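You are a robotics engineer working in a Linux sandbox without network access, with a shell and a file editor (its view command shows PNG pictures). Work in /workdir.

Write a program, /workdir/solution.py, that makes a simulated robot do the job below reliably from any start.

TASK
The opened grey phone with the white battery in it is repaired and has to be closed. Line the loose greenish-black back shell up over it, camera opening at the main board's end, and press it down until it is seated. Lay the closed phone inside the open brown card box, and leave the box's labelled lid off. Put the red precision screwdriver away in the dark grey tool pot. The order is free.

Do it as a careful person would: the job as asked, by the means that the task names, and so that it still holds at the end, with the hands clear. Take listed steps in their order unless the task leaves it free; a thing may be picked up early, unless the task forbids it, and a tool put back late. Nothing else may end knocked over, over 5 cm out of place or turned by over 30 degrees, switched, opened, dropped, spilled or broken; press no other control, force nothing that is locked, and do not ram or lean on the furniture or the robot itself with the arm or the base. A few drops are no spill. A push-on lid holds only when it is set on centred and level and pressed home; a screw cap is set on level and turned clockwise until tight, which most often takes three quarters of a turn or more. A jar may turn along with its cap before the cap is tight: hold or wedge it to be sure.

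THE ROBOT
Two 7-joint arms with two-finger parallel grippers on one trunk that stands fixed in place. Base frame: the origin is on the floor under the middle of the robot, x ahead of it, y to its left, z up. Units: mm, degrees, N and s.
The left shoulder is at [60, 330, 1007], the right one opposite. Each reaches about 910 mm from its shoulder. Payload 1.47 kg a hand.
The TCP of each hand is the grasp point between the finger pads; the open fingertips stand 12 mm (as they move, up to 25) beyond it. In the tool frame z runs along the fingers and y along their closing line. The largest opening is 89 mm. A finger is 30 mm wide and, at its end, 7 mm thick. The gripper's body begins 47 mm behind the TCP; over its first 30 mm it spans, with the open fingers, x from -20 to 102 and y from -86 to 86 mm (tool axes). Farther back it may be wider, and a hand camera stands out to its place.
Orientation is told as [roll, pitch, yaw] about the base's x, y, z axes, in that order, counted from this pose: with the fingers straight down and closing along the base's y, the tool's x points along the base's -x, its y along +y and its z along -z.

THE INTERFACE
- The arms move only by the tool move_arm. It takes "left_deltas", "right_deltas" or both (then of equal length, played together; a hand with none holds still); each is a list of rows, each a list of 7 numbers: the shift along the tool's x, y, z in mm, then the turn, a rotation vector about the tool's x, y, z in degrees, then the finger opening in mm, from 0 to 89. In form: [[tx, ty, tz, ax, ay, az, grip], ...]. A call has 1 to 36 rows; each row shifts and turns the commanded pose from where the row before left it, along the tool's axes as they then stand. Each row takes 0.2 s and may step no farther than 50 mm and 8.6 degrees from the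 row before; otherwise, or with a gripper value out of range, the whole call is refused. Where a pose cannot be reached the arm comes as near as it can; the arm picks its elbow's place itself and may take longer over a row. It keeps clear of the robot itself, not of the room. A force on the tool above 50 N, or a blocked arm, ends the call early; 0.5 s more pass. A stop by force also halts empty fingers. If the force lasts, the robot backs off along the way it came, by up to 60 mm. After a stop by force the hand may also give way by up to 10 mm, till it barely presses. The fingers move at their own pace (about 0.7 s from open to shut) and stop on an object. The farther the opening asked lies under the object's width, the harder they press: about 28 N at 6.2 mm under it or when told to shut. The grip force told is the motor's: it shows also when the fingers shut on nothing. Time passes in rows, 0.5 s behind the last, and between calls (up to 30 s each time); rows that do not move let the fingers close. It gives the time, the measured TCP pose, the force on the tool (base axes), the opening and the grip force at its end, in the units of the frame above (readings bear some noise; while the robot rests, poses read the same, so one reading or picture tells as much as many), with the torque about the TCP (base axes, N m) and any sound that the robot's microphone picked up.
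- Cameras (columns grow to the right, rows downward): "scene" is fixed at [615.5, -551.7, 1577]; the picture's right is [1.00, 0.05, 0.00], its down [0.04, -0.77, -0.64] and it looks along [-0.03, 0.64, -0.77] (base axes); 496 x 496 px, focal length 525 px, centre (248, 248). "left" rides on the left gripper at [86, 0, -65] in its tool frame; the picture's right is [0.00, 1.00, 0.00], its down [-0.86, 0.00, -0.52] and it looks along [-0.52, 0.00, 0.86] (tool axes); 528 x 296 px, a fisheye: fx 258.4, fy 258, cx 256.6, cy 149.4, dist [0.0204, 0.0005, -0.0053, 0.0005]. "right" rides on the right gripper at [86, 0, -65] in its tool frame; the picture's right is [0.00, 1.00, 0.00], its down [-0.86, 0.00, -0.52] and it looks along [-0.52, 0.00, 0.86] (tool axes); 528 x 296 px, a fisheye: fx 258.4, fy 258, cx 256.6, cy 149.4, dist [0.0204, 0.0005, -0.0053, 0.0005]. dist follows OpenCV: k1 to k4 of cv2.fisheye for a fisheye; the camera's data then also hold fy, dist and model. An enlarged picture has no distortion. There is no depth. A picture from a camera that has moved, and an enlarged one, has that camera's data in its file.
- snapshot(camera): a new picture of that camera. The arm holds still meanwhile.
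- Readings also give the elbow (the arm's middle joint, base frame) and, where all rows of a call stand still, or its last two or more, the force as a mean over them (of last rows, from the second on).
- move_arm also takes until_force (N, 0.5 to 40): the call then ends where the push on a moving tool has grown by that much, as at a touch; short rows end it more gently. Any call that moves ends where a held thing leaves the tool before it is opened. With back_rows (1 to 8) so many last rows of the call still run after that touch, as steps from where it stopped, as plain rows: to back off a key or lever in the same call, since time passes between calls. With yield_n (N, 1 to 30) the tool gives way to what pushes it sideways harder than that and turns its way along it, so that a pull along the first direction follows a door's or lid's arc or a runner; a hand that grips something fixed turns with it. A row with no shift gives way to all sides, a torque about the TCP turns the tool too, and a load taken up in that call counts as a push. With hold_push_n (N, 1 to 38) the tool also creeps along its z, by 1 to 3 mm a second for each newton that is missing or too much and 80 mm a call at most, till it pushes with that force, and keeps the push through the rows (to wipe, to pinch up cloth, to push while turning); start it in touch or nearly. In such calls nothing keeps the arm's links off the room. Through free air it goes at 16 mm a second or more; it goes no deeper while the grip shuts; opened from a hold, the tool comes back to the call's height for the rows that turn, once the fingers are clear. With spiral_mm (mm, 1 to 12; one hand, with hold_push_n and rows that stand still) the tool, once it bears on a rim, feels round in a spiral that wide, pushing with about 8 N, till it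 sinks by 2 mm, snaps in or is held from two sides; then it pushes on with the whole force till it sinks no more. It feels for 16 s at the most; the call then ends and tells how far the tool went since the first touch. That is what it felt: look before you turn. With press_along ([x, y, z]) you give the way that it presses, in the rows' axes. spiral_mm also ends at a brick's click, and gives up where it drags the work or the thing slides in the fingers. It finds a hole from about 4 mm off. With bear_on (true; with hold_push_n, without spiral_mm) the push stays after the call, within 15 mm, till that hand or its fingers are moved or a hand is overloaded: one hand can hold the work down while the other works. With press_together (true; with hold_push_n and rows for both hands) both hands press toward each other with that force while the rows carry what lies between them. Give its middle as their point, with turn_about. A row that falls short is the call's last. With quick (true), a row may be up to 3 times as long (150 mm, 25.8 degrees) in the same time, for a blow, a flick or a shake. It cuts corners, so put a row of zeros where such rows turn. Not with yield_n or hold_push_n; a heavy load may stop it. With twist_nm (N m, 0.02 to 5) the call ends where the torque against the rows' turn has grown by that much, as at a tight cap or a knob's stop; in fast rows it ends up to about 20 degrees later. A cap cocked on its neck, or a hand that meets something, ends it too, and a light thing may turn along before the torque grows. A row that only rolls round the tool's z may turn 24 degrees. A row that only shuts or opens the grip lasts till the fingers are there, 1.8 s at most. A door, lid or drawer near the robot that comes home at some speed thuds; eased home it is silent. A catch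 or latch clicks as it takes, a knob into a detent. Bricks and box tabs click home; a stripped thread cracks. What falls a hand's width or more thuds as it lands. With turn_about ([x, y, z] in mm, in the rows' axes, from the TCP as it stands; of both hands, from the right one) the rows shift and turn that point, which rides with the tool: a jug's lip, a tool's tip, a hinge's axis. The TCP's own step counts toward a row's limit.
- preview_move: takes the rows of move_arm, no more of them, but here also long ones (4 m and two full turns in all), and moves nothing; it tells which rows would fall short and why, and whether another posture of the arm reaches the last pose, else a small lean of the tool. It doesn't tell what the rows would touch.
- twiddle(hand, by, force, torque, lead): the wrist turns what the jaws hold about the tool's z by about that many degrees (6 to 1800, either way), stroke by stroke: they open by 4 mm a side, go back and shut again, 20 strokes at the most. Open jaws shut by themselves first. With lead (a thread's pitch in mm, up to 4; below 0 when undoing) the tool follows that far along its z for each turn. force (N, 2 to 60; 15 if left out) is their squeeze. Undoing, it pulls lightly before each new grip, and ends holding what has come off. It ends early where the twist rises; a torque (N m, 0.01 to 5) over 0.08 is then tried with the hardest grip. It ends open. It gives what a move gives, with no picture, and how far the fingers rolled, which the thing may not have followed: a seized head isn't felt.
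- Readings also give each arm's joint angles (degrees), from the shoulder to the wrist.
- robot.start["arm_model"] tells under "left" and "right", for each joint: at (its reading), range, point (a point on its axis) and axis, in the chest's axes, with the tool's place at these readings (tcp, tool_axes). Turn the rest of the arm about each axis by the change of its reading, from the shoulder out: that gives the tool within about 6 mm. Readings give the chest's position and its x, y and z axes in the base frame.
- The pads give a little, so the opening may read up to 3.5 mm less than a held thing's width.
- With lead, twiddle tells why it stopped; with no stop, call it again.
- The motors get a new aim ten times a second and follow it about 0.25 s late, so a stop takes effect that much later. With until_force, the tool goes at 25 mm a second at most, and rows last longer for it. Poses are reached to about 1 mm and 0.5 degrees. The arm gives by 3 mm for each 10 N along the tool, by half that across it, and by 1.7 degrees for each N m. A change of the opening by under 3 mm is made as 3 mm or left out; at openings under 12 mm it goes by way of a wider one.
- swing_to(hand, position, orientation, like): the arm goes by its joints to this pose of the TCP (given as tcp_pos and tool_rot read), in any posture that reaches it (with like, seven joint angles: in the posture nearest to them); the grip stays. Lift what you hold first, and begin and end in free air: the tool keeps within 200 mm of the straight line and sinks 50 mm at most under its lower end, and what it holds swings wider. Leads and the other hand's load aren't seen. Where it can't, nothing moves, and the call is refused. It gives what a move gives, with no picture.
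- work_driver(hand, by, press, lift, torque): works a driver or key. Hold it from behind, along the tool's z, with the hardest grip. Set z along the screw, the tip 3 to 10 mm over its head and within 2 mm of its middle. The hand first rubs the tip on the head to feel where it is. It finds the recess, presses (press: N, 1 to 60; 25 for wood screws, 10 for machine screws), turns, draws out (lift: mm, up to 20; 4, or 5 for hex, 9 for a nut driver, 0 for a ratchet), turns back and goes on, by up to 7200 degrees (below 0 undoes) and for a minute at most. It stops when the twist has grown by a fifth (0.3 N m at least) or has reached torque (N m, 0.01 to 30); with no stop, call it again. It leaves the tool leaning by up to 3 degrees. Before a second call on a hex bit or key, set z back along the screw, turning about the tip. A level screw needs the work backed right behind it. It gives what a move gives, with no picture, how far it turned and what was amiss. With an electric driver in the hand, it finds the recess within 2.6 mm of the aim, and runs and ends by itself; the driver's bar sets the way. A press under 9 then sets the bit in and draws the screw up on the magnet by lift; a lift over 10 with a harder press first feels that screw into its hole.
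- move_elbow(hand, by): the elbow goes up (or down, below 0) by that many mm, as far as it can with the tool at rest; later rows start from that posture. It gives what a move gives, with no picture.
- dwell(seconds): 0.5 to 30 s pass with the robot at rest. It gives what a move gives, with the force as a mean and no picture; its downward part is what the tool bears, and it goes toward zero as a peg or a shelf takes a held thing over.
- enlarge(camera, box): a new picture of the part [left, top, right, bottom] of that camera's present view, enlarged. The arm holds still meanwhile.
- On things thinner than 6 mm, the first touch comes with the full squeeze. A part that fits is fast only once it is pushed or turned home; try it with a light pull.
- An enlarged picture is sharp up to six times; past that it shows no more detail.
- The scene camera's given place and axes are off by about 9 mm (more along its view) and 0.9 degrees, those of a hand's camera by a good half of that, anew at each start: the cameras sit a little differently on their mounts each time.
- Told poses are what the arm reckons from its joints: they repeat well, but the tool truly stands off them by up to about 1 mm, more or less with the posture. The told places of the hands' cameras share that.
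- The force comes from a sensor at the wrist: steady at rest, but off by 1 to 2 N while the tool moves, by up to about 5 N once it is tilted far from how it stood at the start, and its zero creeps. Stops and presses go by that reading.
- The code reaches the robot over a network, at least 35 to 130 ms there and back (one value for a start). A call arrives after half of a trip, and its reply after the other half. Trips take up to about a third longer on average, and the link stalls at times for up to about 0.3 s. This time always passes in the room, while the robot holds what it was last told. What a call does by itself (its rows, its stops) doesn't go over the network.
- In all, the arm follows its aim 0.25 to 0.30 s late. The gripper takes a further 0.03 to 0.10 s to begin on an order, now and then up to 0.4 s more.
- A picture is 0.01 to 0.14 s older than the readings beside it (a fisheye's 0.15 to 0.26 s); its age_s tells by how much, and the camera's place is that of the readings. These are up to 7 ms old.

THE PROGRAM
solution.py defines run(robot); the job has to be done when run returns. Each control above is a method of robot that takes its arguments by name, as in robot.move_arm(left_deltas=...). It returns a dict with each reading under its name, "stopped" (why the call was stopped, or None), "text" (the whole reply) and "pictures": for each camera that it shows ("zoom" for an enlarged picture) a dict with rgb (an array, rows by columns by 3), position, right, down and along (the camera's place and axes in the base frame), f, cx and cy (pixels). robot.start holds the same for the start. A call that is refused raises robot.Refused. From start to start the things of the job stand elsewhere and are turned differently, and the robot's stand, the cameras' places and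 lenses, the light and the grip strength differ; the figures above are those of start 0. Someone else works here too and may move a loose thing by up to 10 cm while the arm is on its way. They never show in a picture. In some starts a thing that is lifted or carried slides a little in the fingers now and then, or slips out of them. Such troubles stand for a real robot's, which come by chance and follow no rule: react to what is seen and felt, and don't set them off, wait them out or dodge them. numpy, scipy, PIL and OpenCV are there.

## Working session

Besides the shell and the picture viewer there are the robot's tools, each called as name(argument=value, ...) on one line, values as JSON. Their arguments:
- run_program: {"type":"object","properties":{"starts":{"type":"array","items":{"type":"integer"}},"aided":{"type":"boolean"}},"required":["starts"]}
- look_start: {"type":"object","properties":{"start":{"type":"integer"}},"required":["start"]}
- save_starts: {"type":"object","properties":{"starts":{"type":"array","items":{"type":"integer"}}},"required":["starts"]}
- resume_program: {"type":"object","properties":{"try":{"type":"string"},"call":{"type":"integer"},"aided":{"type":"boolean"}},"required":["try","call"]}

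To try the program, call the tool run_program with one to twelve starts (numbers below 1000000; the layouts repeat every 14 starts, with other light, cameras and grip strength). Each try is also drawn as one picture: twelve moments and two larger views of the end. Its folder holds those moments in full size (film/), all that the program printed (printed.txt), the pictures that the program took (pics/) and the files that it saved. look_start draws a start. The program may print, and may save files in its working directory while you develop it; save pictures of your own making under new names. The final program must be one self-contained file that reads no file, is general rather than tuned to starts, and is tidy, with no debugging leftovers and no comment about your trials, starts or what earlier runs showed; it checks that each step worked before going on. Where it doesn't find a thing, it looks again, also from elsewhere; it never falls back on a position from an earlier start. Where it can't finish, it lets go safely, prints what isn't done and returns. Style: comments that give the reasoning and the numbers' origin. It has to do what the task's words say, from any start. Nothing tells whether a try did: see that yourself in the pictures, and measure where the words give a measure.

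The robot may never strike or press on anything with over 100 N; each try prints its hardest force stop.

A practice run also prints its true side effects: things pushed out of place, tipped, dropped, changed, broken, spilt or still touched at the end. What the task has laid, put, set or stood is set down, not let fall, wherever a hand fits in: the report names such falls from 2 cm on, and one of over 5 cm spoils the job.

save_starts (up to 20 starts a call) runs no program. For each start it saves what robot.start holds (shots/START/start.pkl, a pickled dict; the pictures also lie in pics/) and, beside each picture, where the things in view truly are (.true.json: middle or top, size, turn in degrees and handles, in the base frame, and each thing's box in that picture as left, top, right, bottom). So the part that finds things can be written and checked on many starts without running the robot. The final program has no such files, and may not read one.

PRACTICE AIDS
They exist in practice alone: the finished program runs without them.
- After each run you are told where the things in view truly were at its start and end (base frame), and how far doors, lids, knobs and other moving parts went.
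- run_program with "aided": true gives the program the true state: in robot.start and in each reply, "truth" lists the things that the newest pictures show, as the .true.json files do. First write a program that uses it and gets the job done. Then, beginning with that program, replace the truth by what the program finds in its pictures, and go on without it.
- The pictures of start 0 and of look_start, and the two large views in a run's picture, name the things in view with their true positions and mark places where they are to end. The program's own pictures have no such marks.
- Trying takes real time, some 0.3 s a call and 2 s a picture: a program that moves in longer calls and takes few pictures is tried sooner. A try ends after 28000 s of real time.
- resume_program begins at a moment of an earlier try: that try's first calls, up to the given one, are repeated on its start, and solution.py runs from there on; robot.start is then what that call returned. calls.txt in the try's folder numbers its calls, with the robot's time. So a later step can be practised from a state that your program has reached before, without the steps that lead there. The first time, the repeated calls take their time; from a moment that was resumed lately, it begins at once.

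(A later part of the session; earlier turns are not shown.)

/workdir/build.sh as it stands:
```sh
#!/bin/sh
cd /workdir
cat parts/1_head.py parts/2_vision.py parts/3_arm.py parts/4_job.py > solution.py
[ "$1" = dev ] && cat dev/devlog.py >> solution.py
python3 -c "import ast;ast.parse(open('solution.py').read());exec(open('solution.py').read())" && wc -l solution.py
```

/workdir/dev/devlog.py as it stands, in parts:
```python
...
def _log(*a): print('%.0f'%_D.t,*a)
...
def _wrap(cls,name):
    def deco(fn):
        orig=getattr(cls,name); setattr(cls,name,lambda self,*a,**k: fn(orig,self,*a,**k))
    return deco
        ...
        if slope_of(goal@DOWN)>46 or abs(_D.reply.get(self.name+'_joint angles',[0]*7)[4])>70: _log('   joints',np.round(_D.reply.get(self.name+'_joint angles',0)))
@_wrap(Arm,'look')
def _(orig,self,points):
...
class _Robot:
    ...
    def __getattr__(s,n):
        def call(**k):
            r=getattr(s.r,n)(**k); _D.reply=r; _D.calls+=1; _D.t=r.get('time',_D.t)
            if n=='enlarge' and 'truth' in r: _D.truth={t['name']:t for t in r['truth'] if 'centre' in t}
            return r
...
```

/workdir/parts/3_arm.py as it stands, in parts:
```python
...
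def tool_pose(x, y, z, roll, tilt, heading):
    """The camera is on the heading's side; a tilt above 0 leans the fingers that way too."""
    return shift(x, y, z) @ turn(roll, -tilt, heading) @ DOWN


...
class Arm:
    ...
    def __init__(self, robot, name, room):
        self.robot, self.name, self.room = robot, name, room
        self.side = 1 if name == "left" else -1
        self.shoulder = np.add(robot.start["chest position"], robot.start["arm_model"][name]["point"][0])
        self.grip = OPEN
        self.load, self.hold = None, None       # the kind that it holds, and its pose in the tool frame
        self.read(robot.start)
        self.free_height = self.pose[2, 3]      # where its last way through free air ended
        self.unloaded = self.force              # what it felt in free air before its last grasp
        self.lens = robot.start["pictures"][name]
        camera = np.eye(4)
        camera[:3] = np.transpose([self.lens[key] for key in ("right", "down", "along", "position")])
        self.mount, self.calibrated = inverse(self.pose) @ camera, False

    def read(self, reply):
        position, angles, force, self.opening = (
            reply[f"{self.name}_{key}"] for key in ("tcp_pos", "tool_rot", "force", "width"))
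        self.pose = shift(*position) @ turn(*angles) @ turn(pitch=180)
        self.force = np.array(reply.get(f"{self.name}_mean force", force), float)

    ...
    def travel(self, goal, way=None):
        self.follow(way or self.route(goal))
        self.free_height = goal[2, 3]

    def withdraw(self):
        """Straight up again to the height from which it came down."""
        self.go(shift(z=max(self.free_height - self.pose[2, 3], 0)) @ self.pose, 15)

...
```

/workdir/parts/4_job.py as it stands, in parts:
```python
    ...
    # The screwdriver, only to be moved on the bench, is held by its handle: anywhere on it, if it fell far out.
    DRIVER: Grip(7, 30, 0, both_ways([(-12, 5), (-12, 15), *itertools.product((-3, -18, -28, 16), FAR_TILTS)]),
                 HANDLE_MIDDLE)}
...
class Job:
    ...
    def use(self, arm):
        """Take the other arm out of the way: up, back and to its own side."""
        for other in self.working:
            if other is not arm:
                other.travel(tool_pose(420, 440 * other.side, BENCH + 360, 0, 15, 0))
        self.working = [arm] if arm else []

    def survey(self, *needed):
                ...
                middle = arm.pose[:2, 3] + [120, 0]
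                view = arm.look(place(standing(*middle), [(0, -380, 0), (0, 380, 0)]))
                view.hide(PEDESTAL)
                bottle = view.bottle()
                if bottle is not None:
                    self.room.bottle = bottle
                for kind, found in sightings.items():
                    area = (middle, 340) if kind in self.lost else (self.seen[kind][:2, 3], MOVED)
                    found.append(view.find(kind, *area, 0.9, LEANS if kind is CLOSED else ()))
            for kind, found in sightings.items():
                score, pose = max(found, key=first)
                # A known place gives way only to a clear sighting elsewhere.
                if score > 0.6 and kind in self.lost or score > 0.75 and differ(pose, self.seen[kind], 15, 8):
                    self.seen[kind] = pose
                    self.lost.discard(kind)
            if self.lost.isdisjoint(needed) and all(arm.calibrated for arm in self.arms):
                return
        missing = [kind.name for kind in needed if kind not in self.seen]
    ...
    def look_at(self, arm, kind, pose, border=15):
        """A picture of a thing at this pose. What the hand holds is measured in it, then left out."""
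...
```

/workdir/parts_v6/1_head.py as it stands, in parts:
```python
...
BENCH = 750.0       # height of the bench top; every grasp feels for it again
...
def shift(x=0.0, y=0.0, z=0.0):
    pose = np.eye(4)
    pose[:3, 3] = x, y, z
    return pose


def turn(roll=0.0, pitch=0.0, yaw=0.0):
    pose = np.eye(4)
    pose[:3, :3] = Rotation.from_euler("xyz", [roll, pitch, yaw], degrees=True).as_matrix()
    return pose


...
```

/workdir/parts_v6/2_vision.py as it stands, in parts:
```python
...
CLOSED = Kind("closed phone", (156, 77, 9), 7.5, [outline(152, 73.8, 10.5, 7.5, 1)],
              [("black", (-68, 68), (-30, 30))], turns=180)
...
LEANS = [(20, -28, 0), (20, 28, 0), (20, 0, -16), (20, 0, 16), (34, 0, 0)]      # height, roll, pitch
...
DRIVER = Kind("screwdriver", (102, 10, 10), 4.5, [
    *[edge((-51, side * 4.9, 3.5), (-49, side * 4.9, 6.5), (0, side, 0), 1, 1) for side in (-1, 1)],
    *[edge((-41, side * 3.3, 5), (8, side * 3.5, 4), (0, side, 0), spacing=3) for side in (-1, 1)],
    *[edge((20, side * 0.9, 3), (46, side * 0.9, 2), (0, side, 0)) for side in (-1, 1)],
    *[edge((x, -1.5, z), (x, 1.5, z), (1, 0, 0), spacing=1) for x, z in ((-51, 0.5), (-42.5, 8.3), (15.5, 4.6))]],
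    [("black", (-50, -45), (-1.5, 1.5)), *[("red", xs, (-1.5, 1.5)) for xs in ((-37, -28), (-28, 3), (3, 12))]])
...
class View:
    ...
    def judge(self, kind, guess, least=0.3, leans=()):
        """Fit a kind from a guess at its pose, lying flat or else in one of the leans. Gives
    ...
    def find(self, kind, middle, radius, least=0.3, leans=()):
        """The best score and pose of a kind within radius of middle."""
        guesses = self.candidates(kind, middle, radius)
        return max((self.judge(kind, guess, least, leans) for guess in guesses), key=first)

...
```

```bash
cd /workdir; python3 - <<'E'
p='parts/4_job.py'; s=open(p).read()
s=s.replace("(-3, -18, -28, 16)","(-3, -14, -24, 16)")
s=s.replace('''        """Take the other arm out of the way: up, back and to its own side."""
        for other in self.working:
            if other is not arm:
                other.travel(tool_pose(420, 440 * other.side, BENCH + 360, 0, 15, 0))
''','''        """Take the other arm out of the way."""
        for other in self.working:
            if other is not arm:
                other.park()
''')
s=s.replace('''                    found.append(view.find(kind, *area, 0.9, LEANS if kind is CLOSED else ()))
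''','''                    score, pose = view.find(kind, *area, 0.9, LEANS if kind is CLOSED else ())
                    if kind is DRIVER and kind in self.lost and score <= 0.6:
                        # Only 3 pixels wide here, it takes on the colour of a light top; a close-up tells.
                        score, pose = self.look_at(arm, kind, pose).judge(kind, pose, 0.9)
                    found.append((score, pose))
''')
open(p,'w').write(s)
p='parts/3_arm.py'; s=open(p).read()
s=s.replace('''        self.unloaded = self.force              # what it felt in free air before its last grasp
''','''        self.unloaded = self.force              # what it felt in free air before its last grasp
        self.posture = None                     # its joint angles when it was first parked
''')
s=s.replace('''        position, angles, force, self.opening = (
            reply[f"{self.name}_{key}"] for key in ("tcp_pos", "tool_rot", "force", "width"))
        self.pose = shift(*position) @ turn(*angles) @ turn(pitch=180)
''','''        self.position, self.angles, force, self.opening, self.joints = (
            reply[f"{self.name}_{key}"] for key in ("tcp_pos", "tool_rot", "force", "width", "joint angles"))
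        self.pose = shift(*self.position) @ turn(*self.angles) @ turn(pitch=180)
''')
s=s.replace('''    def withdraw(self):
''','''    def park(self):
        """Up, back and to its own side. A far reach can leave a joint rolled over, which costs
        reach later; here there is room to swing the arm back to the posture that it first had."""
        self.travel(tool_pose(420, 440 * self.side, BENCH + 360, 0, 15, 0))
        self.posture = self.posture or list(self.joints)
        if abs(np.subtract(self.joints, self.posture)).max() > 120:
            with contextlib.suppress(self.robot.Refused):
                self.read(self.robot.swing_to(hand=self.name, position=self.position, orientation=self.angles,
                                              like=self.posture))

    def withdraw(self):
''')
open(p,'w').write(s)
p='dev/devlog.py'; s=open(p).read()
s=s.replace("@_wrap(Arm,'look')","""@_wrap(Arm,'park')
def _(orig,self):
    orig(self); _log('   parked',self.name[0],np.round(self.joints),'d %.0f'%abs(np.subtract(self.joints,self.posture)).max())
@_wrap(Arm,'look')""").replace("            if n=='enlarge' and","            if n=='swing_to': _log('SWING',r['text'][:200].replace('\\n',' '))\n            if n=='enlarge' and")
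open(p,'w').write(s)
E
./build.sh; awk 'length>120' solution.py; grep -n "^18[0-4]\|^ *18[0-4]" runs/029_start93/calls.txt | cut -c1-120; cat > solution.py <<'E'
import numpy as np
def run(robot):
    s=robot.start; print(s['left_tcp_pos'],s['left_tool_rot'],s['left_joint angles'],type(s['left_joint angles']),type(s['left_tcp_pos']))
    for like in ([40,-20,-20,110,0,80,20],):
        try:
            r=robot.swing_to(hand='left',position=s['left_tcp_pos'],orientation=s['left_tool_rot'],like=like); print(r['text'][:900])
        except robot.Refused as e: print('REFUSED',e)
E
```

```text
1377 solution.py
180:180 440.6 s enlarge
181:181 441.7 s move_arm
182:182 445.6 s move_arm
183:183 448.3 s move_arm
184:184 448.4 s enlarge
```

resume_program(try="029_start93", call=182, aided=true)

```text
start 93: the program ran to its end; ended at 453 s after 1 calls; force stops 0; side effects: none; picture: runs/030_start93/film.png
truly, at the start (base frame, mm): opened grey phone middle [815.0, -79.0, 753.0], turned -90.0 degrees; brown card job box top [685.0, 171.0, 752.0], turned 78.0 degrees; red precision screwdriver middle [644.0, -121.0, 754.0], turned 0.0 degrees; grey tool pot middle [918.0, 175.0, 790.0], turned -92.0 degrees; brown card job box middle [685.0, 171.0, 767.0], turned 78.0 degrees; blue bottle cap middle [838.0, 329.0, 1061.0], turned -50.0 degrees; brown card job box lid middle [630.0, 450.0, 758.0], turned -90.0 degrees
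truly, at the end (base frame, mm): brown card job box top [686.0, 170.0, 752.0], turned 79.0 degrees; red precision screwdriver middle [796.0, 95.0, 754.0], turned -155.0 degrees; grey tool pot middle [920.0, 175.0, 790.0], turned -92.0 degrees; brown card job box lid middle [630.0, 450.0, 758.0], turned -90.0 degrees; blue bottle cap middle [838.0, 329.0, 1061.0], turned -50.0 degrees
truly, parts that move: clear swing hood turns from 0 (shut) to 72 (open) degrees: -0 at the start, -0 to -0 on the way, -0 at the end; watch bracelet end turns from 0 (shut) to 100 (open) degrees: -0 at the start, -0 to -0 on the way, -0 at the end
[418.2, 438.7, 1109.3] [0.3, 15.0, -179.7] [-94.9, 34.0, 112.8, 96.9, 144.3, -82.3, -161.7] <class 'list'> <class 'list'>
time: 453.4
left_tcp_pos: [418.2, 438.3, 1109.6]
left_tool_rot: [0.2, 15.1, -179.9]
left_force: [0.2, -0.5, 0.6]
left_moment: [0.08, 0.03, 0.01]
left_width: 16.4
left_gripper_force: 0.0
left_joint angles: [24.5, -38.7, -30.7, 126.2, -18.5, 73.4, 0.3]
left_elbow: [-64.0, 416.1, 1264.2]
right_tcp_pos: [420.4, -440.9, 1109.5]
right_tool_rot: [0.0, 15.0, -179.9]
right_force: [0.0, -0.3, 0.1]
right_moment: [0.03, 0.0, 0.03]
right_width: 88.9
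right_gripper_force: 0.0
right_joint angles: [-67.9, -39.0, 32.4, 124.8, 29.9, 78.6, -43.0]
right_elbow: [30.1, -180.3, 1262.0]
chest position: [0.1, -0.1, 1006.8]
chest axes: [[1.0, 0.0, 0.0], [0.0, 1.0, 0.0001], [0.0, -0.0001, 1.0]]
```

```bash
cd /workdir; ls; ./build.sh; wc -l solution.py
```

```text
build.sh
dev
final_v5.py
parts
parts_v1
parts_v2
parts_v3
parts_v4
parts_v5
parts_v6
pics
runs
shots
solution.py
start0
viz
1377 solution.py
1377 solution.py
```

```bash
cd /workdir; cat parts/1_head.py parts/2_vision.py
```

```text
"""Close the repaired phone, lay it in its box and put the red screwdriver in the pot.

All is in mm, degrees and N, in the robot's base frame. A pose is a 4 x 4 matrix. A
thing's own frame has its origin under its middle, x towards its head (the main board,
the camera opening, the blade) and z up.
"""
import collections
import contextlib
import itertools
import operator

import cv2
import numpy as np
from scipy.spatial.transform import Rotation

BENCH = 750.0       # height of the bench top; every grasp feels for it again
first = operator.itemgetter(0)


class Failed(Exception):
    """A step did not work; the text tells what was seen or felt."""


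# ---------------------------------------------------------------- poses

def shift(x=0.0, y=0.0, z=0.0):
    pose = np.eye(4)
    pose[:3, 3] = x, y, z
    return pose


def turn(roll=0.0, pitch=0.0, yaw=0.0):
    pose = np.eye(4)
    pose[:3, :3] = Rotation.from_euler("xyz", [roll, pitch, yaw], degrees=True).as_matrix()
    return pose


def standing(x, y, yaw=0.0, z=BENCH):
    return shift(x, y, z) @ turn(yaw=yaw)


def laid_flat(pose, z=BENCH):
    return standing(*pose[:2, 3], yaw_of(pose), z)


def inverse(pose):
    return np.linalg.inv(pose)


def place(poses, points):
    """Points given in a pose's frame, in the base frame; for one pose or a stack of them."""
    return np.asarray(points, float) @ np.swapaxes(poses[..., :3, :3], -1, -2) + poses[..., None, :3, 3]


def yaw_of(pose):
    return np.degrees(np.arctan2(pose[1, 0], pose[0, 0]))


def slope_of(pose):
    """How far the pose's z leans from the vertical."""
    return np.degrees(np.arccos(np.clip(pose[2, 2], -1, 1)))


def apart(one, other):
    """The distance and the angle between two poses."""
    angle = Rotation.from_matrix(one[:3, :3].T @ other[:3, :3]).magnitude()
    return np.linalg.norm(one[:3, 3] - other[:3, 3]), np.degrees(angle)


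def wrapped(angle):
    return (angle + 180) % 360 - 180


def unit(vectors):
    return vectors / np.maximum(np.linalg.norm(vectors, axis=-1, keepdims=True), 1e-9)


def corners(*axes):
    """Every combination of the values given for each axis."""
    return np.array(list(itertools.product(*axes)), float)


def wire_frame(block, spacing):
    """Points along the edges of the block that these corners span."""
    low, high = block.min(0), block.max(0)
    grid = corners(*(np.linspace(a, b, 2 + int((b - a) / spacing)) for a, b in zip(low, high)))
    return grid[((grid == low) | (grid == high)).sum(1) >= 2]


def fingertip(opening):
    """How far the fingertips stand beyond the TCP. The fingers ride on links 55 mm long,
    which gives the told 12 mm when open and 25 mm when shut."""
    return np.sqrt(55 ** 2 - (opening / 2 - 9) ** 2) - 30


# ---------------------------------------------------------------- what things look like

def soft(value, limit, width):
    """A step from 0 to 1 round the limit (downward if the width is below 0)."""
    return 0.5 + 0.5 * np.tanh((value - limit) / width)


def colour_match(name, log_rgb):
    """How well pixels suit a colour, from 0 to 1. Differences of logarithms don't change
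    with shade or exposure; the limits leave about 0.2 for a camera's colour cast."""
    red, green, blue = np.moveaxis(log_rgb, -1, 0)
    light = (red + green + blue) / 3
    tint = np.maximum(abs(red - blue), abs(red - green))
    if name == "black":
        return soft(light, 4.4, -0.3) * soft(tint, 0.45, -0.1)
    if name == "grey":
        return soft(light, 4.7, -0.3) * soft(tint, 0.4, -0.1)
    if name == "white":
        return soft(light, 4.5, 0.3) * soft(tint, 0.35, -0.1)
    if name == "brown":
        return soft(green - blue, 0.22, 0.1) * soft(red - green, 0.12, 0.1) * soft(red - blue, 1.3, -0.2)
    if name == "card":      # yellower (-0.14 by this measure) than the bench's wood (0.06)
        return colour_match("brown", log_rgb) * soft(red + blue - 2 * green, -0.03, -0.05)
    if name == "red":
        return soft(red - green, 0.65, 0.2) * soft(green - blue, 0.35, -0.15)
    if name == "blue":
        return soft(blue - red, 0.7, 0.2) * soft(blue - green, 0.1, 0.1)
    return soft(green - red, 0.35, 0.15) * soft(green - blue, 0.1, 0.1)     # green


def edge(start, end, outward, lighter=0, spacing=4.0):
    """Points on a straight edge, as rows of place, direction, outward side and which side
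    is lighter (1 the outer, -1 the inner, 0 either)."""
    start, end = np.array(start, float), np.array(end, float)
    count = max(2, round(np.linalg.norm(end - start) / spacing))
    rest = [*unit(end - start), *outward, lighter]
    return np.array([[*point, *rest] for point in np.linspace(start, end, count)])


def outline(length, width, radius, z, lighter=0, middle=(0, 0), spacing=4.0):
    """The same for a level rectangle with round corners."""
    half_x, half_y = length / 2 - radius, width / 2 - radius
    rim = [(np.array([sx * half_x, sy * half_y]), np.array([sx * np.cos(a), sy * np.sin(a)]))
           for sx, sy in itertools.product((-1, 1), repeat=2)
           for a in np.linspace(0, np.pi / 2, 2 + round(radius * 1.6 / spacing))[1:-1]]
    for side in (-1, 1):
        rim += [(np.array([x, side * half_y]), np.array([0, side]))
                for x in np.linspace(-half_x, half_x, 1 + round(2 * half_x / spacing))]
        rim += [(np.array([side * half_x, y]), np.array([side, 0]))
                for y in np.linspace(-half_y, half_y, 1 + round(2 * half_y / spacing))]
    return np.array([[*(middle + hub + radius * out), z, -out[1], out[0], 0, *out, 0, lighter]
                     for hub, out in rim])


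class Kind:
    """A kind of thing: its size, its edges, and patches (colour, x range, y range) on the
    level at which it shows from above. It looks the same again after so many turns (degrees)."""

    def __init__(self, name, size, level, edges, patches, turns=360):
        self.name, self.size, self.level, self.turns = name, np.array(size, float), level, turns
        self.edges = np.vstack(edges)
        self.patches = [(colour, corners(np.linspace(*xs, 9), np.linspace(*ys, 5), [level]))
                        for colour, xs, ys in patches]
        self.hull = corners([-size[0] / 2, size[0] / 2], [-size[1] / 2, size[1] / 2], [0, size[2]])


# The figures are the things' own, measured in rectified close-ups.
PHONE = Kind("opened phone", (151, 72, 6), 6, [
    outline(149, 71.8, 9.5, 5),
    edge((-51.5, -28, 6), (-51.5, 16, 6), (-1, 0, 0), -1),      # the battery's label
    edge((21.2, -16, 6), (21.2, 16, 6), (1, 0, 0), -1),
    edge((-49, -31.1, 6), (18, -31.1, 6), (0, -1, 0), -1),
    edge((-49, 18.8, 6), (18, 18.8, 6), (0, 1, 0), -1)],        # its purple stripe
    [("white", (-46, 6), (-28, 14))])
SHELL = Kind("back shell", (156, 77, 7), 5.5, [outline(152, 73.8, 10.5, 5.5, 1)],
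             [("black", (-68, 68), (-30, 30))], turns=180)
CLOSED = Kind("closed phone", (156, 77, 9), 7.5, [outline(152, 73.8, 10.5, 7.5, 1)],
              [("black", (-68, 68), (-30, 30))], turns=180)
# Fallen on the box's rim (34 mm up), it leans across or along itself, or lies on top.
LEANS = [(20, -28, 0), (20, 28, 0), (20, 0, -16), (20, 0, 16), (34, 0, 0)]      # height, roll, pitch
# The bright ring round the shell's camera opening (1 mm wide) tells its two ends apart.
RING = outline(12, 23, 6, 1.3, middle=(63.2, 16.9), spacing=2)
# Card in the middle: the lid is of the same size but has a white label there. Brown at both
# ends: else the floor's edge at one end and a shadow at the other would pass for the rim.
BOX = Kind("box", (185, 100, 34), 34, [outline(185, 100, 1, 34, spacing=5)],
           [("card", (-85, 85), (-43, 43)), ("card", (-40, 40), (-18, 18)),
            ("brown", (-90, -84), (-40, 40)), ("brown", (84, 90), (-40, 40))], turns=180)
# From its back: a black cap 2 mm thick, a neck, the red handle from -42.5 to 15.5, the blade.
DRIVER = Kind("screwdriver", (102, 10, 10), 4.5, [
    *[edge((-51, side * 4.9, 3.5), (-49, side * 4.9, 6.5), (0, side, 0), 1, 1) for side in (-1, 1)],
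    *[edge((-41, side * 3.3, 5), (8, side * 3.5, 4), (0, side, 0), spacing=3) for side in (-1, 1)],
    *[edge((20, side * 0.9, 3), (46, side * 0.9, 2), (0, side, 0)) for side in (-1, 1)],
    *[edge((x, -1.5, z), (x, 1.5, z), (1, 0, 0), spacing=1) for x, z in ((-51, 0.5), (-42.5, 8.3), (15.5, 4.6))]],
    [("black", (-50, -45), (-1.5, 1.5)), *[("red", xs, (-1.5, 1.5)) for xs in ((-37, -28), (-28, 3), (3, 12))]])
HANDLE_MIDDLE = -13.5
POT = Kind("pot", (70, 70, 80), 80,
           [outline(69, 69, 34.5, 80, spacing=3), outline(63, 63, 31.5, 80, 1, spacing=3)],
           [("grey", (-20, 20), (-20, 20))], turns=0)
BOTTLE_RADIUS, BOTTLE_HEIGHT = 43.0, 318.0


def finger_edges(opening):
    """The fingers' outline as their own camera sees it, in the tool frame."""
    tip, half, parts = fingertip(opening), opening / 2, []
    for side in (-1, 1):
        inner, outer = side * half, side * (half + 7.1)
        parts += [edge((-10, inner, tip), (10, inner, tip), (0, 0, 1), 1, 1.7),
                  edge((-15, inner, tip - 30), (-15, inner, tip - 5), (-1, 0, 0), 1, 2),
                  edge((15, outer, tip - 12), (15, outer, tip - 4), (0, side, 0), 1, 1.3),
                  edge((14.6, side * (half + 3), tip - 0.4), (14.6, side * (half + 6), tip - 0.4),
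                       (0.7, 0, 0.7), 1, 0.8)]
    return np.vstack(parts)


def finger_blocks(opening):
    """Blocks that enclose each finger's plate and the bar behind it (tool frame)."""
    tip, half = fingertip(opening), opening / 2
    return [corners([-wide, wide], [side * half, side * (half + thick)], [tip - 44, tip - short])
            for side in (-1, 1) for wide, thick, short in ((15, 7.5, 0), (8, 14, 8))]


def body_blocks(opening):
    """The same for the gripper's body, whose corners are cut off, and for its links, which
    span 58 mm a side when shut and 86 mm when open."""
    links = [corners([-16, 16], [side * max(opening / 2 - 22, 4), side * (58 + 0.32 * opening)],
                     [-68, fingertip(opening) - 42]) for side in (-1, 1)]
    return [corners([-38, 38], [-32, 32], [-140, -47]), corners([-23, 23], [-53, 53], [-140, -47]), *links]


CAMERA_BLOCK = corners([60, 102], [-20, 20], [-100, -55])
PEDESTAL = corners([-90, 90], [-90, 90], [0, 700])      # the robot's own black column (base frame)


# ---------------------------------------------------------------- finding them in pictures

class View:
    """An enlarged picture (it has no distortion) and the pose of its camera."""

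    def __init__(self, picture, camera):
        self.camera, self.focal = camera, picture["f"]
        self.centre = np.array([picture["cx"], picture["cy"]]) - 0.5
        # The 12 grey levels added keep the grain of dark parts from passing for edges.
        self.log = cv2.GaussianBlur(np.log(picture["rgb"].astype(np.float32) + 12), (0, 0), 0.7)
        self.clear = np.zeros(self.log.shape[:2], np.float32)
        self.clear[3:-3, 3:-3] = 1

    def project(self, points):
        local = (points - self.camera[:3, 3]) @ self.camera[:3, :3]
        return self.centre + self.focal * local[..., :2] / np.maximum(local[..., 2:], 3)

    def grain(self, point):
        """The size of a pixel at this point."""
        return max((point - self.camera[:3, 3]) @ self.camera[:3, 2], 3) / self.focal

    def hide(self, points):
        """Leave out what lies behind a convex body."""
        hull = cv2.convexHull(np.clip(self.project(points), -2e4, 2e4).round().astype(np.int32))
        cv2.fillConvexPoly(self.clear, hull, 0)
        cv2.polylines(self.clear, [hull], True, 0, 5)

    @staticmethod
    def read(image, pixels):
        grid = np.clip(pixels, -1e4, 1e4).astype(np.float32).reshape(len(pixels), -1, 2)
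        values = cv2.remap(image, grid, None, cv2.INTER_LINEAR, borderMode=cv2.BORDER_REPLICATE)
        return values.reshape(pixels.shape[:-1] + image.shape[2:])

    def shows(self, points):
        return self.read(self.clear, self.project(points)) > 0.99

    def colour_at(self, colour, points):
        """The match with a colour at each point; 0 where the point is hidden."""
        pixels = self.project(points)
        return colour_match(colour, self.read(self.log, pixels)) * self.read(self.clear, pixels)

    def nearby_edges(self, edges, pose, reach):
        """Search across each edge point for the picture's own edge, up to reach (pixels).
        Gives the pixels found, the search directions and their contrast, from 0 to 1."""
        points = place(pose, edges[:, :3])
        pixels = self.project(points)
        along = unit(self.project(points + edges[:, 3:6] @ pose[:3, :3].T) - pixels)
        across = along[:, ::-1] * [-1, 1]
        outward = self.project(points + edges[:, 6:9] @ pose[:3, :3].T) - pixels
        across *= np.where((across * outward).sum(1) < 0, -1, 1)[:, None]
        steps = np.arange(-reach - 1, reach + 1.1, 0.5)
        lines = pixels[:, None] + steps[:, None] * across[:, None]
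        profile = np.mean([self.read(self.log, lines + k * along[:, None]) for k in (-2, 0, 2)], axis=0)
        slope = np.gradient(profile, 0.5, axis=1)
        lighter = edges[:, 9:10]
        rise = np.where(lighter == 0, np.sqrt((slope ** 2).mean(2)), lighter * slope.mean(2))
        rise = rise * (self.read(self.clear, lines) > 0.99)
        # Of two edges the nearer one wins, unless the other is clearly stronger.
        peak = (rise[:, 1:-1] >= rise[:, :-2]) & (rise[:, 1:-1] > rise[:, 2:])
        merit = np.sqrt(np.maximum(rise[:, 1:-1], 0)) * peak * np.exp(-0.5 * (steps[1:-1] / reach) ** 2)
        rows, best = np.arange(len(edges)), merit.argmax(1) + 1
        before, top, after = rise[rows, best - 1], rise[rows, best], rise[rows, best + 1]
        offset = steps[best] + 0.25 * np.clip((before - after) / np.minimum(before - 2 * top + after, -1e-6), -1, 1)
        contrast = soft(top, 0.035, 0.02) * (merit.max(1) > 0) * self.shows(points)
        return pixels + offset[:, None] * across, across, contrast

    def fit(self, edges, start, freedom, reach, least=0.3):
        """Move a pose till its edges lie on the picture's. freedom tells how far it may well
        be off (x, y, z, roll, pitch, yaw in its own frame; 0 is fixed), reach how far to
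        search (mm). Gives the share of its visible edge points that agree, and the pose."""
        freedom = np.array(freedom, float)
        free = np.flatnonzero(freedom)

        def posed(values):
            change = np.zeros(6)
            change[free] = values * freedom[free]
            return start @ shift(*change[:3]) @ turn(*change[3:])

        def misses(values):
            return ((self.project(place(posed(values), edges[:, :3])) - found) * across).sum(1)

        values = np.zeros(len(free))
        widest = np.clip(reach / self.grain(start[:3, 3]), 2, 40)
        for pixels in np.geomspace(widest, 2, 5):
            found, across, contrast = self.nearby_edges(edges, posed(values), pixels)
            miss = misses(values)
            slopes = np.array([misses(values + 0.01 * axis) - miss for axis in np.eye(len(free))]).T / 0.01
            step = np.zeros(len(free))
            for _ in range(4):
                # Least squares that give stray points little say. Neighbouring points share
                # their errors, so each counts as good to 2 pixels only.
                weight = contrast / (1 + ((miss + slopes @ step) / (pixels / 3)) ** 2) / 2 ** 2
                step = -np.linalg.solve(slopes.T * weight @ slopes + np.eye(len(free)),
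                                        slopes.T @ (weight * miss) + values)
            values = values + step
        tolerance = np.hypot(1, 0.35 / self.grain(start[:3, 3]))    # a pixel, and the figures' own error
        agreeing = contrast * np.exp(-0.5 * (misses(values) / tolerance) ** 2)
        visible = self.shows(place(posed(values), edges[:, :3]))
        # Long sides tell nothing of where the ends are, so the edges across x count as much as
        # the rest. Where less than the least share shows, the points left can't score well.
        ends = edges[:, 6] ** 2
        shares = [agreeing @ part / max(visible @ part, least * part.sum()) for part in (ends, 1 - ends)]
        return np.mean(shares), posed(values)

    def colours_suit(self, kind, pose):
        """The poorest match among the kind's visible patches; 1 if all are hidden."""
        matches = [1.0]
        for colour, points in kind.patches:
            points = place(pose, points)
            points = points[self.shows(points)]
            if len(points) >= 8:
                matches.append(self.colour_at(colour, points).mean())
        return min(matches)

    def candidates(self, kind, middle, radius, count=8):
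        """The likeliest poses of a kind within radius of middle: its edges and patches are
        correlated, at every turn, with the picture as rectified to their level."""
        cell = 1.5 if kind in (DRIVER, POT) else 2.2
        rim = int(np.hypot(*kind.size[:2]) / 2 / cell) + 2
        span = np.arange(-int(radius / cell) - rim, int(radius / cell) + rim + 1) * cell
        xs, ys = np.meshgrid(middle[0] + span, middle[1] + span, indexing="ij")
        pixels = self.project(np.dstack([xs, ys, np.full_like(xs, BENCH + kind.level)]))
        blur = 0.4 * cell / self.grain(np.array([*middle, BENCH]))
        flat, clear = self.read(cv2.GaussianBlur(self.log, (0, 0), min(blur, 4)), pixels), self.read(self.clear, pixels)
        # Edge directions as doubled angles, so that light-to-dark and dark-to-light agree.
        dx, dy = np.gradient(flat, axis=(0, 1))
        xx, yy, xy = (cv2.GaussianBlur(m.mean(2), (0, 0), 1.0) for m in (dx * dx, dy * dy, dx * dy))
        layers = [(xx - yy) / (xx + yy + 0.03 ** 2), 2 * xy / (xx + yy + 0.03 ** 2)]
        layers += [colour_match(colour, flat) for colour, _ in kind.patches]
        layers = (np.dstack(layers) * clear[..., None]).astype(np.float32)
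        best = np.full((len(span) - 2 * rim,) * 2, -np.inf)
        best_yaw = np.zeros_like(best)
        for yaw in np.arange(0, max(kind.turns, 1), 4):
            pose, stamp = turn(yaw=yaw), np.zeros((2 * rim + 1, 2 * rim + 1, layers.shape[2]), np.float32)
            nx, ny, _ = place(pose, kind.edges[:, 6:9]).T
            marks = [(kind.edges[:, :3], nx * nx - ny * ny), (kind.edges[:, :3], 2 * nx * ny)]
            marks += [(points, 0.5 / len(kind.patches)) for _, points in kind.patches]
            for layer, (points, value) in enumerate(marks):
                cells = (place(pose, points)[:, :2] / cell).round().astype(int) + rim
                np.add.at(stamp[..., layer], tuple(cells.T), value / len(points))
            score = cv2.matchTemplate(layers, stamp, cv2.TM_CCORR)
            best_yaw[score > best] = yaw
            best = np.maximum(best, score)
        poses = []
        for _ in range(count):
            i, j = np.unravel_index(best.argmax(), best.shape)
            poses.append(standing(xs[i + rim, 0], ys[0, j + rim], best_yaw[i, j]))
            gap = int(12 / cell)
            best[max(i - gap, 0):i + gap + 1, max(j - gap, 0):j + gap + 1] = -np.inf
        return poses

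    def ring_contrast(self, kind, pose):
        """How much lighter the ring's line is than the shell to both sides of it."""
        best = 0.0
        for dx, dy in itertools.product((-1.4, -0.7, 0, 0.7, 1.4), repeat=2):
            rings = [place(pose, RING[:, :3] + [dx, dy, kind.level] + k * RING[:, 6:9]) for k in (-2, 0, 2)]
            shown = self.shows(rings[1])
            if shown.mean() > 0.5:
                inner, line, outer = (self.read(self.log, self.project(ring[shown])).mean(1) for ring in rings)
                best = max(best, np.median(line - np.maximum(inner, outer)))
        return best

    def roughness(self, kind, pose):
        """By how many grey levels the brightness of its face commonly bends within 3 mm."""
        points = place(pose, corners(range(-66, 67, 4), range(-28, 29, 4), [kind.level]))
        lines = np.array([[points + step * pose[:3, axis] for step in (-3, 0, 3)] for axis in (0, 1)])
        grey = np.exp(self.read(self.log, self.project(lines)).mean(-1))
        bends = abs(np.diff(grey, 2, axis=1)).max(axis=(0, 1))[self.shows(lines).all(axis=(0, 1))]
        return np.median(bends) if len(bends) > 20 else 0.0

    def judge(self, kind, guess, least=0.3, leans=()):
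        """Fit a kind from a guess at its pose, lying flat or else in one of the leans. Gives
        a score, from 0 to 1, and the pose."""
        # Height is free too: it takes up the camera's error, and a thing may lie on another.
        freedom = (5, 5, 2, 0, 0, 4 if kind.turns else 0)
        fits = [self.fit(kind.edges, guess, freedom, 4, least)]
        if kind is DRIVER:      # its red handle fits either way round; the cap and blade don't
            back = fits[0][1] @ shift(HANDLE_MIDDLE) @ turn(yaw=180) @ shift(-HANDLE_MIDDLE)
            fits.append(self.fit(kind.edges, back, freedom, 3, least))
        if fits[0][0] < 0.75:
            ray = guess[:3, 3] - self.camera[:3, 3]
            for height, roll, pitch in leans:
                raised = standing(*(guess[:3, 3] + ray / ray[2] * (BENCH + height - guess[2, 3]))[:2],
                                  yaw_of(guess), BENCH + height)
                support, pose = self.fit(kind.edges, raised @ turn(roll, pitch), (6, 6, 4, 3, 3, 4), 7, least)
                # More freedom fits anything better, which is worth about 0.08.
                fits.append((support - 0.08, pose))
        score, pose = max(((support * soft(self.colours_suit(kind, pose), 0.25, 0.12), pose)
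                           for support, pose in fits), key=first)
        if kind in (SHELL, CLOSED):
            # Opened phones have the same outline and are as dark as a shell with glare on it,
            # but their roughness is 17 or more, a shell's 6 at most.
            score *= soft(self.roughness(kind, pose), 12, -2.5)
            if self.ring_contrast(kind, pose @ turn(yaw=180)) > self.ring_contrast(kind, pose) + 0.03:
                pose = pose @ turn(yaw=180)
        return score, pose

    def find(self, kind, middle, radius, least=0.3, leans=()):
        """The best score and pose of a kind within radius of middle."""
        guesses = self.candidates(kind, middle, radius)
        return max((self.judge(kind, guess, least, leans) for guess in guesses), key=first)

    def bottle(self):
        """Where the water bottle stands, by its label: a green band 164 to 176 mm up and a
        blue one above it. None if it doesn't show."""
        def match(middles):
            facing = np.arctan2(*(self.camera[:2, 3] - middles).T[::-1])
            angles = facing[:, None] + np.radians(np.linspace(-75, 75, 15))
            rings = middles[:, None] + BOTTLE_RADIUS * np.dstack([np.cos(angles), np.sin(angles)])
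            green, blue = (self.colour_at(colour, np.hstack([np.insert(rings, 2, BENCH + z, axis=2) for z in heights]))
                           for colour, heights in (("green", (166, 170, 174)), ("blue", (179, 191, 204))))
            return np.sqrt(green.mean(1) * blue.mean(1))

        middle = self.camera[:2, 3]
        for radius, step in ((450, 6), (12, 1)):
            span = np.arange(-radius, radius + 1, step)
            middles = middle + corners(span, span, [0])[:, :2]
            scores = match(middles)
            middle = middles[scores >= 0.95 * scores.max()].mean(0)
        return middle if scores.max() > 0.4 else None
```

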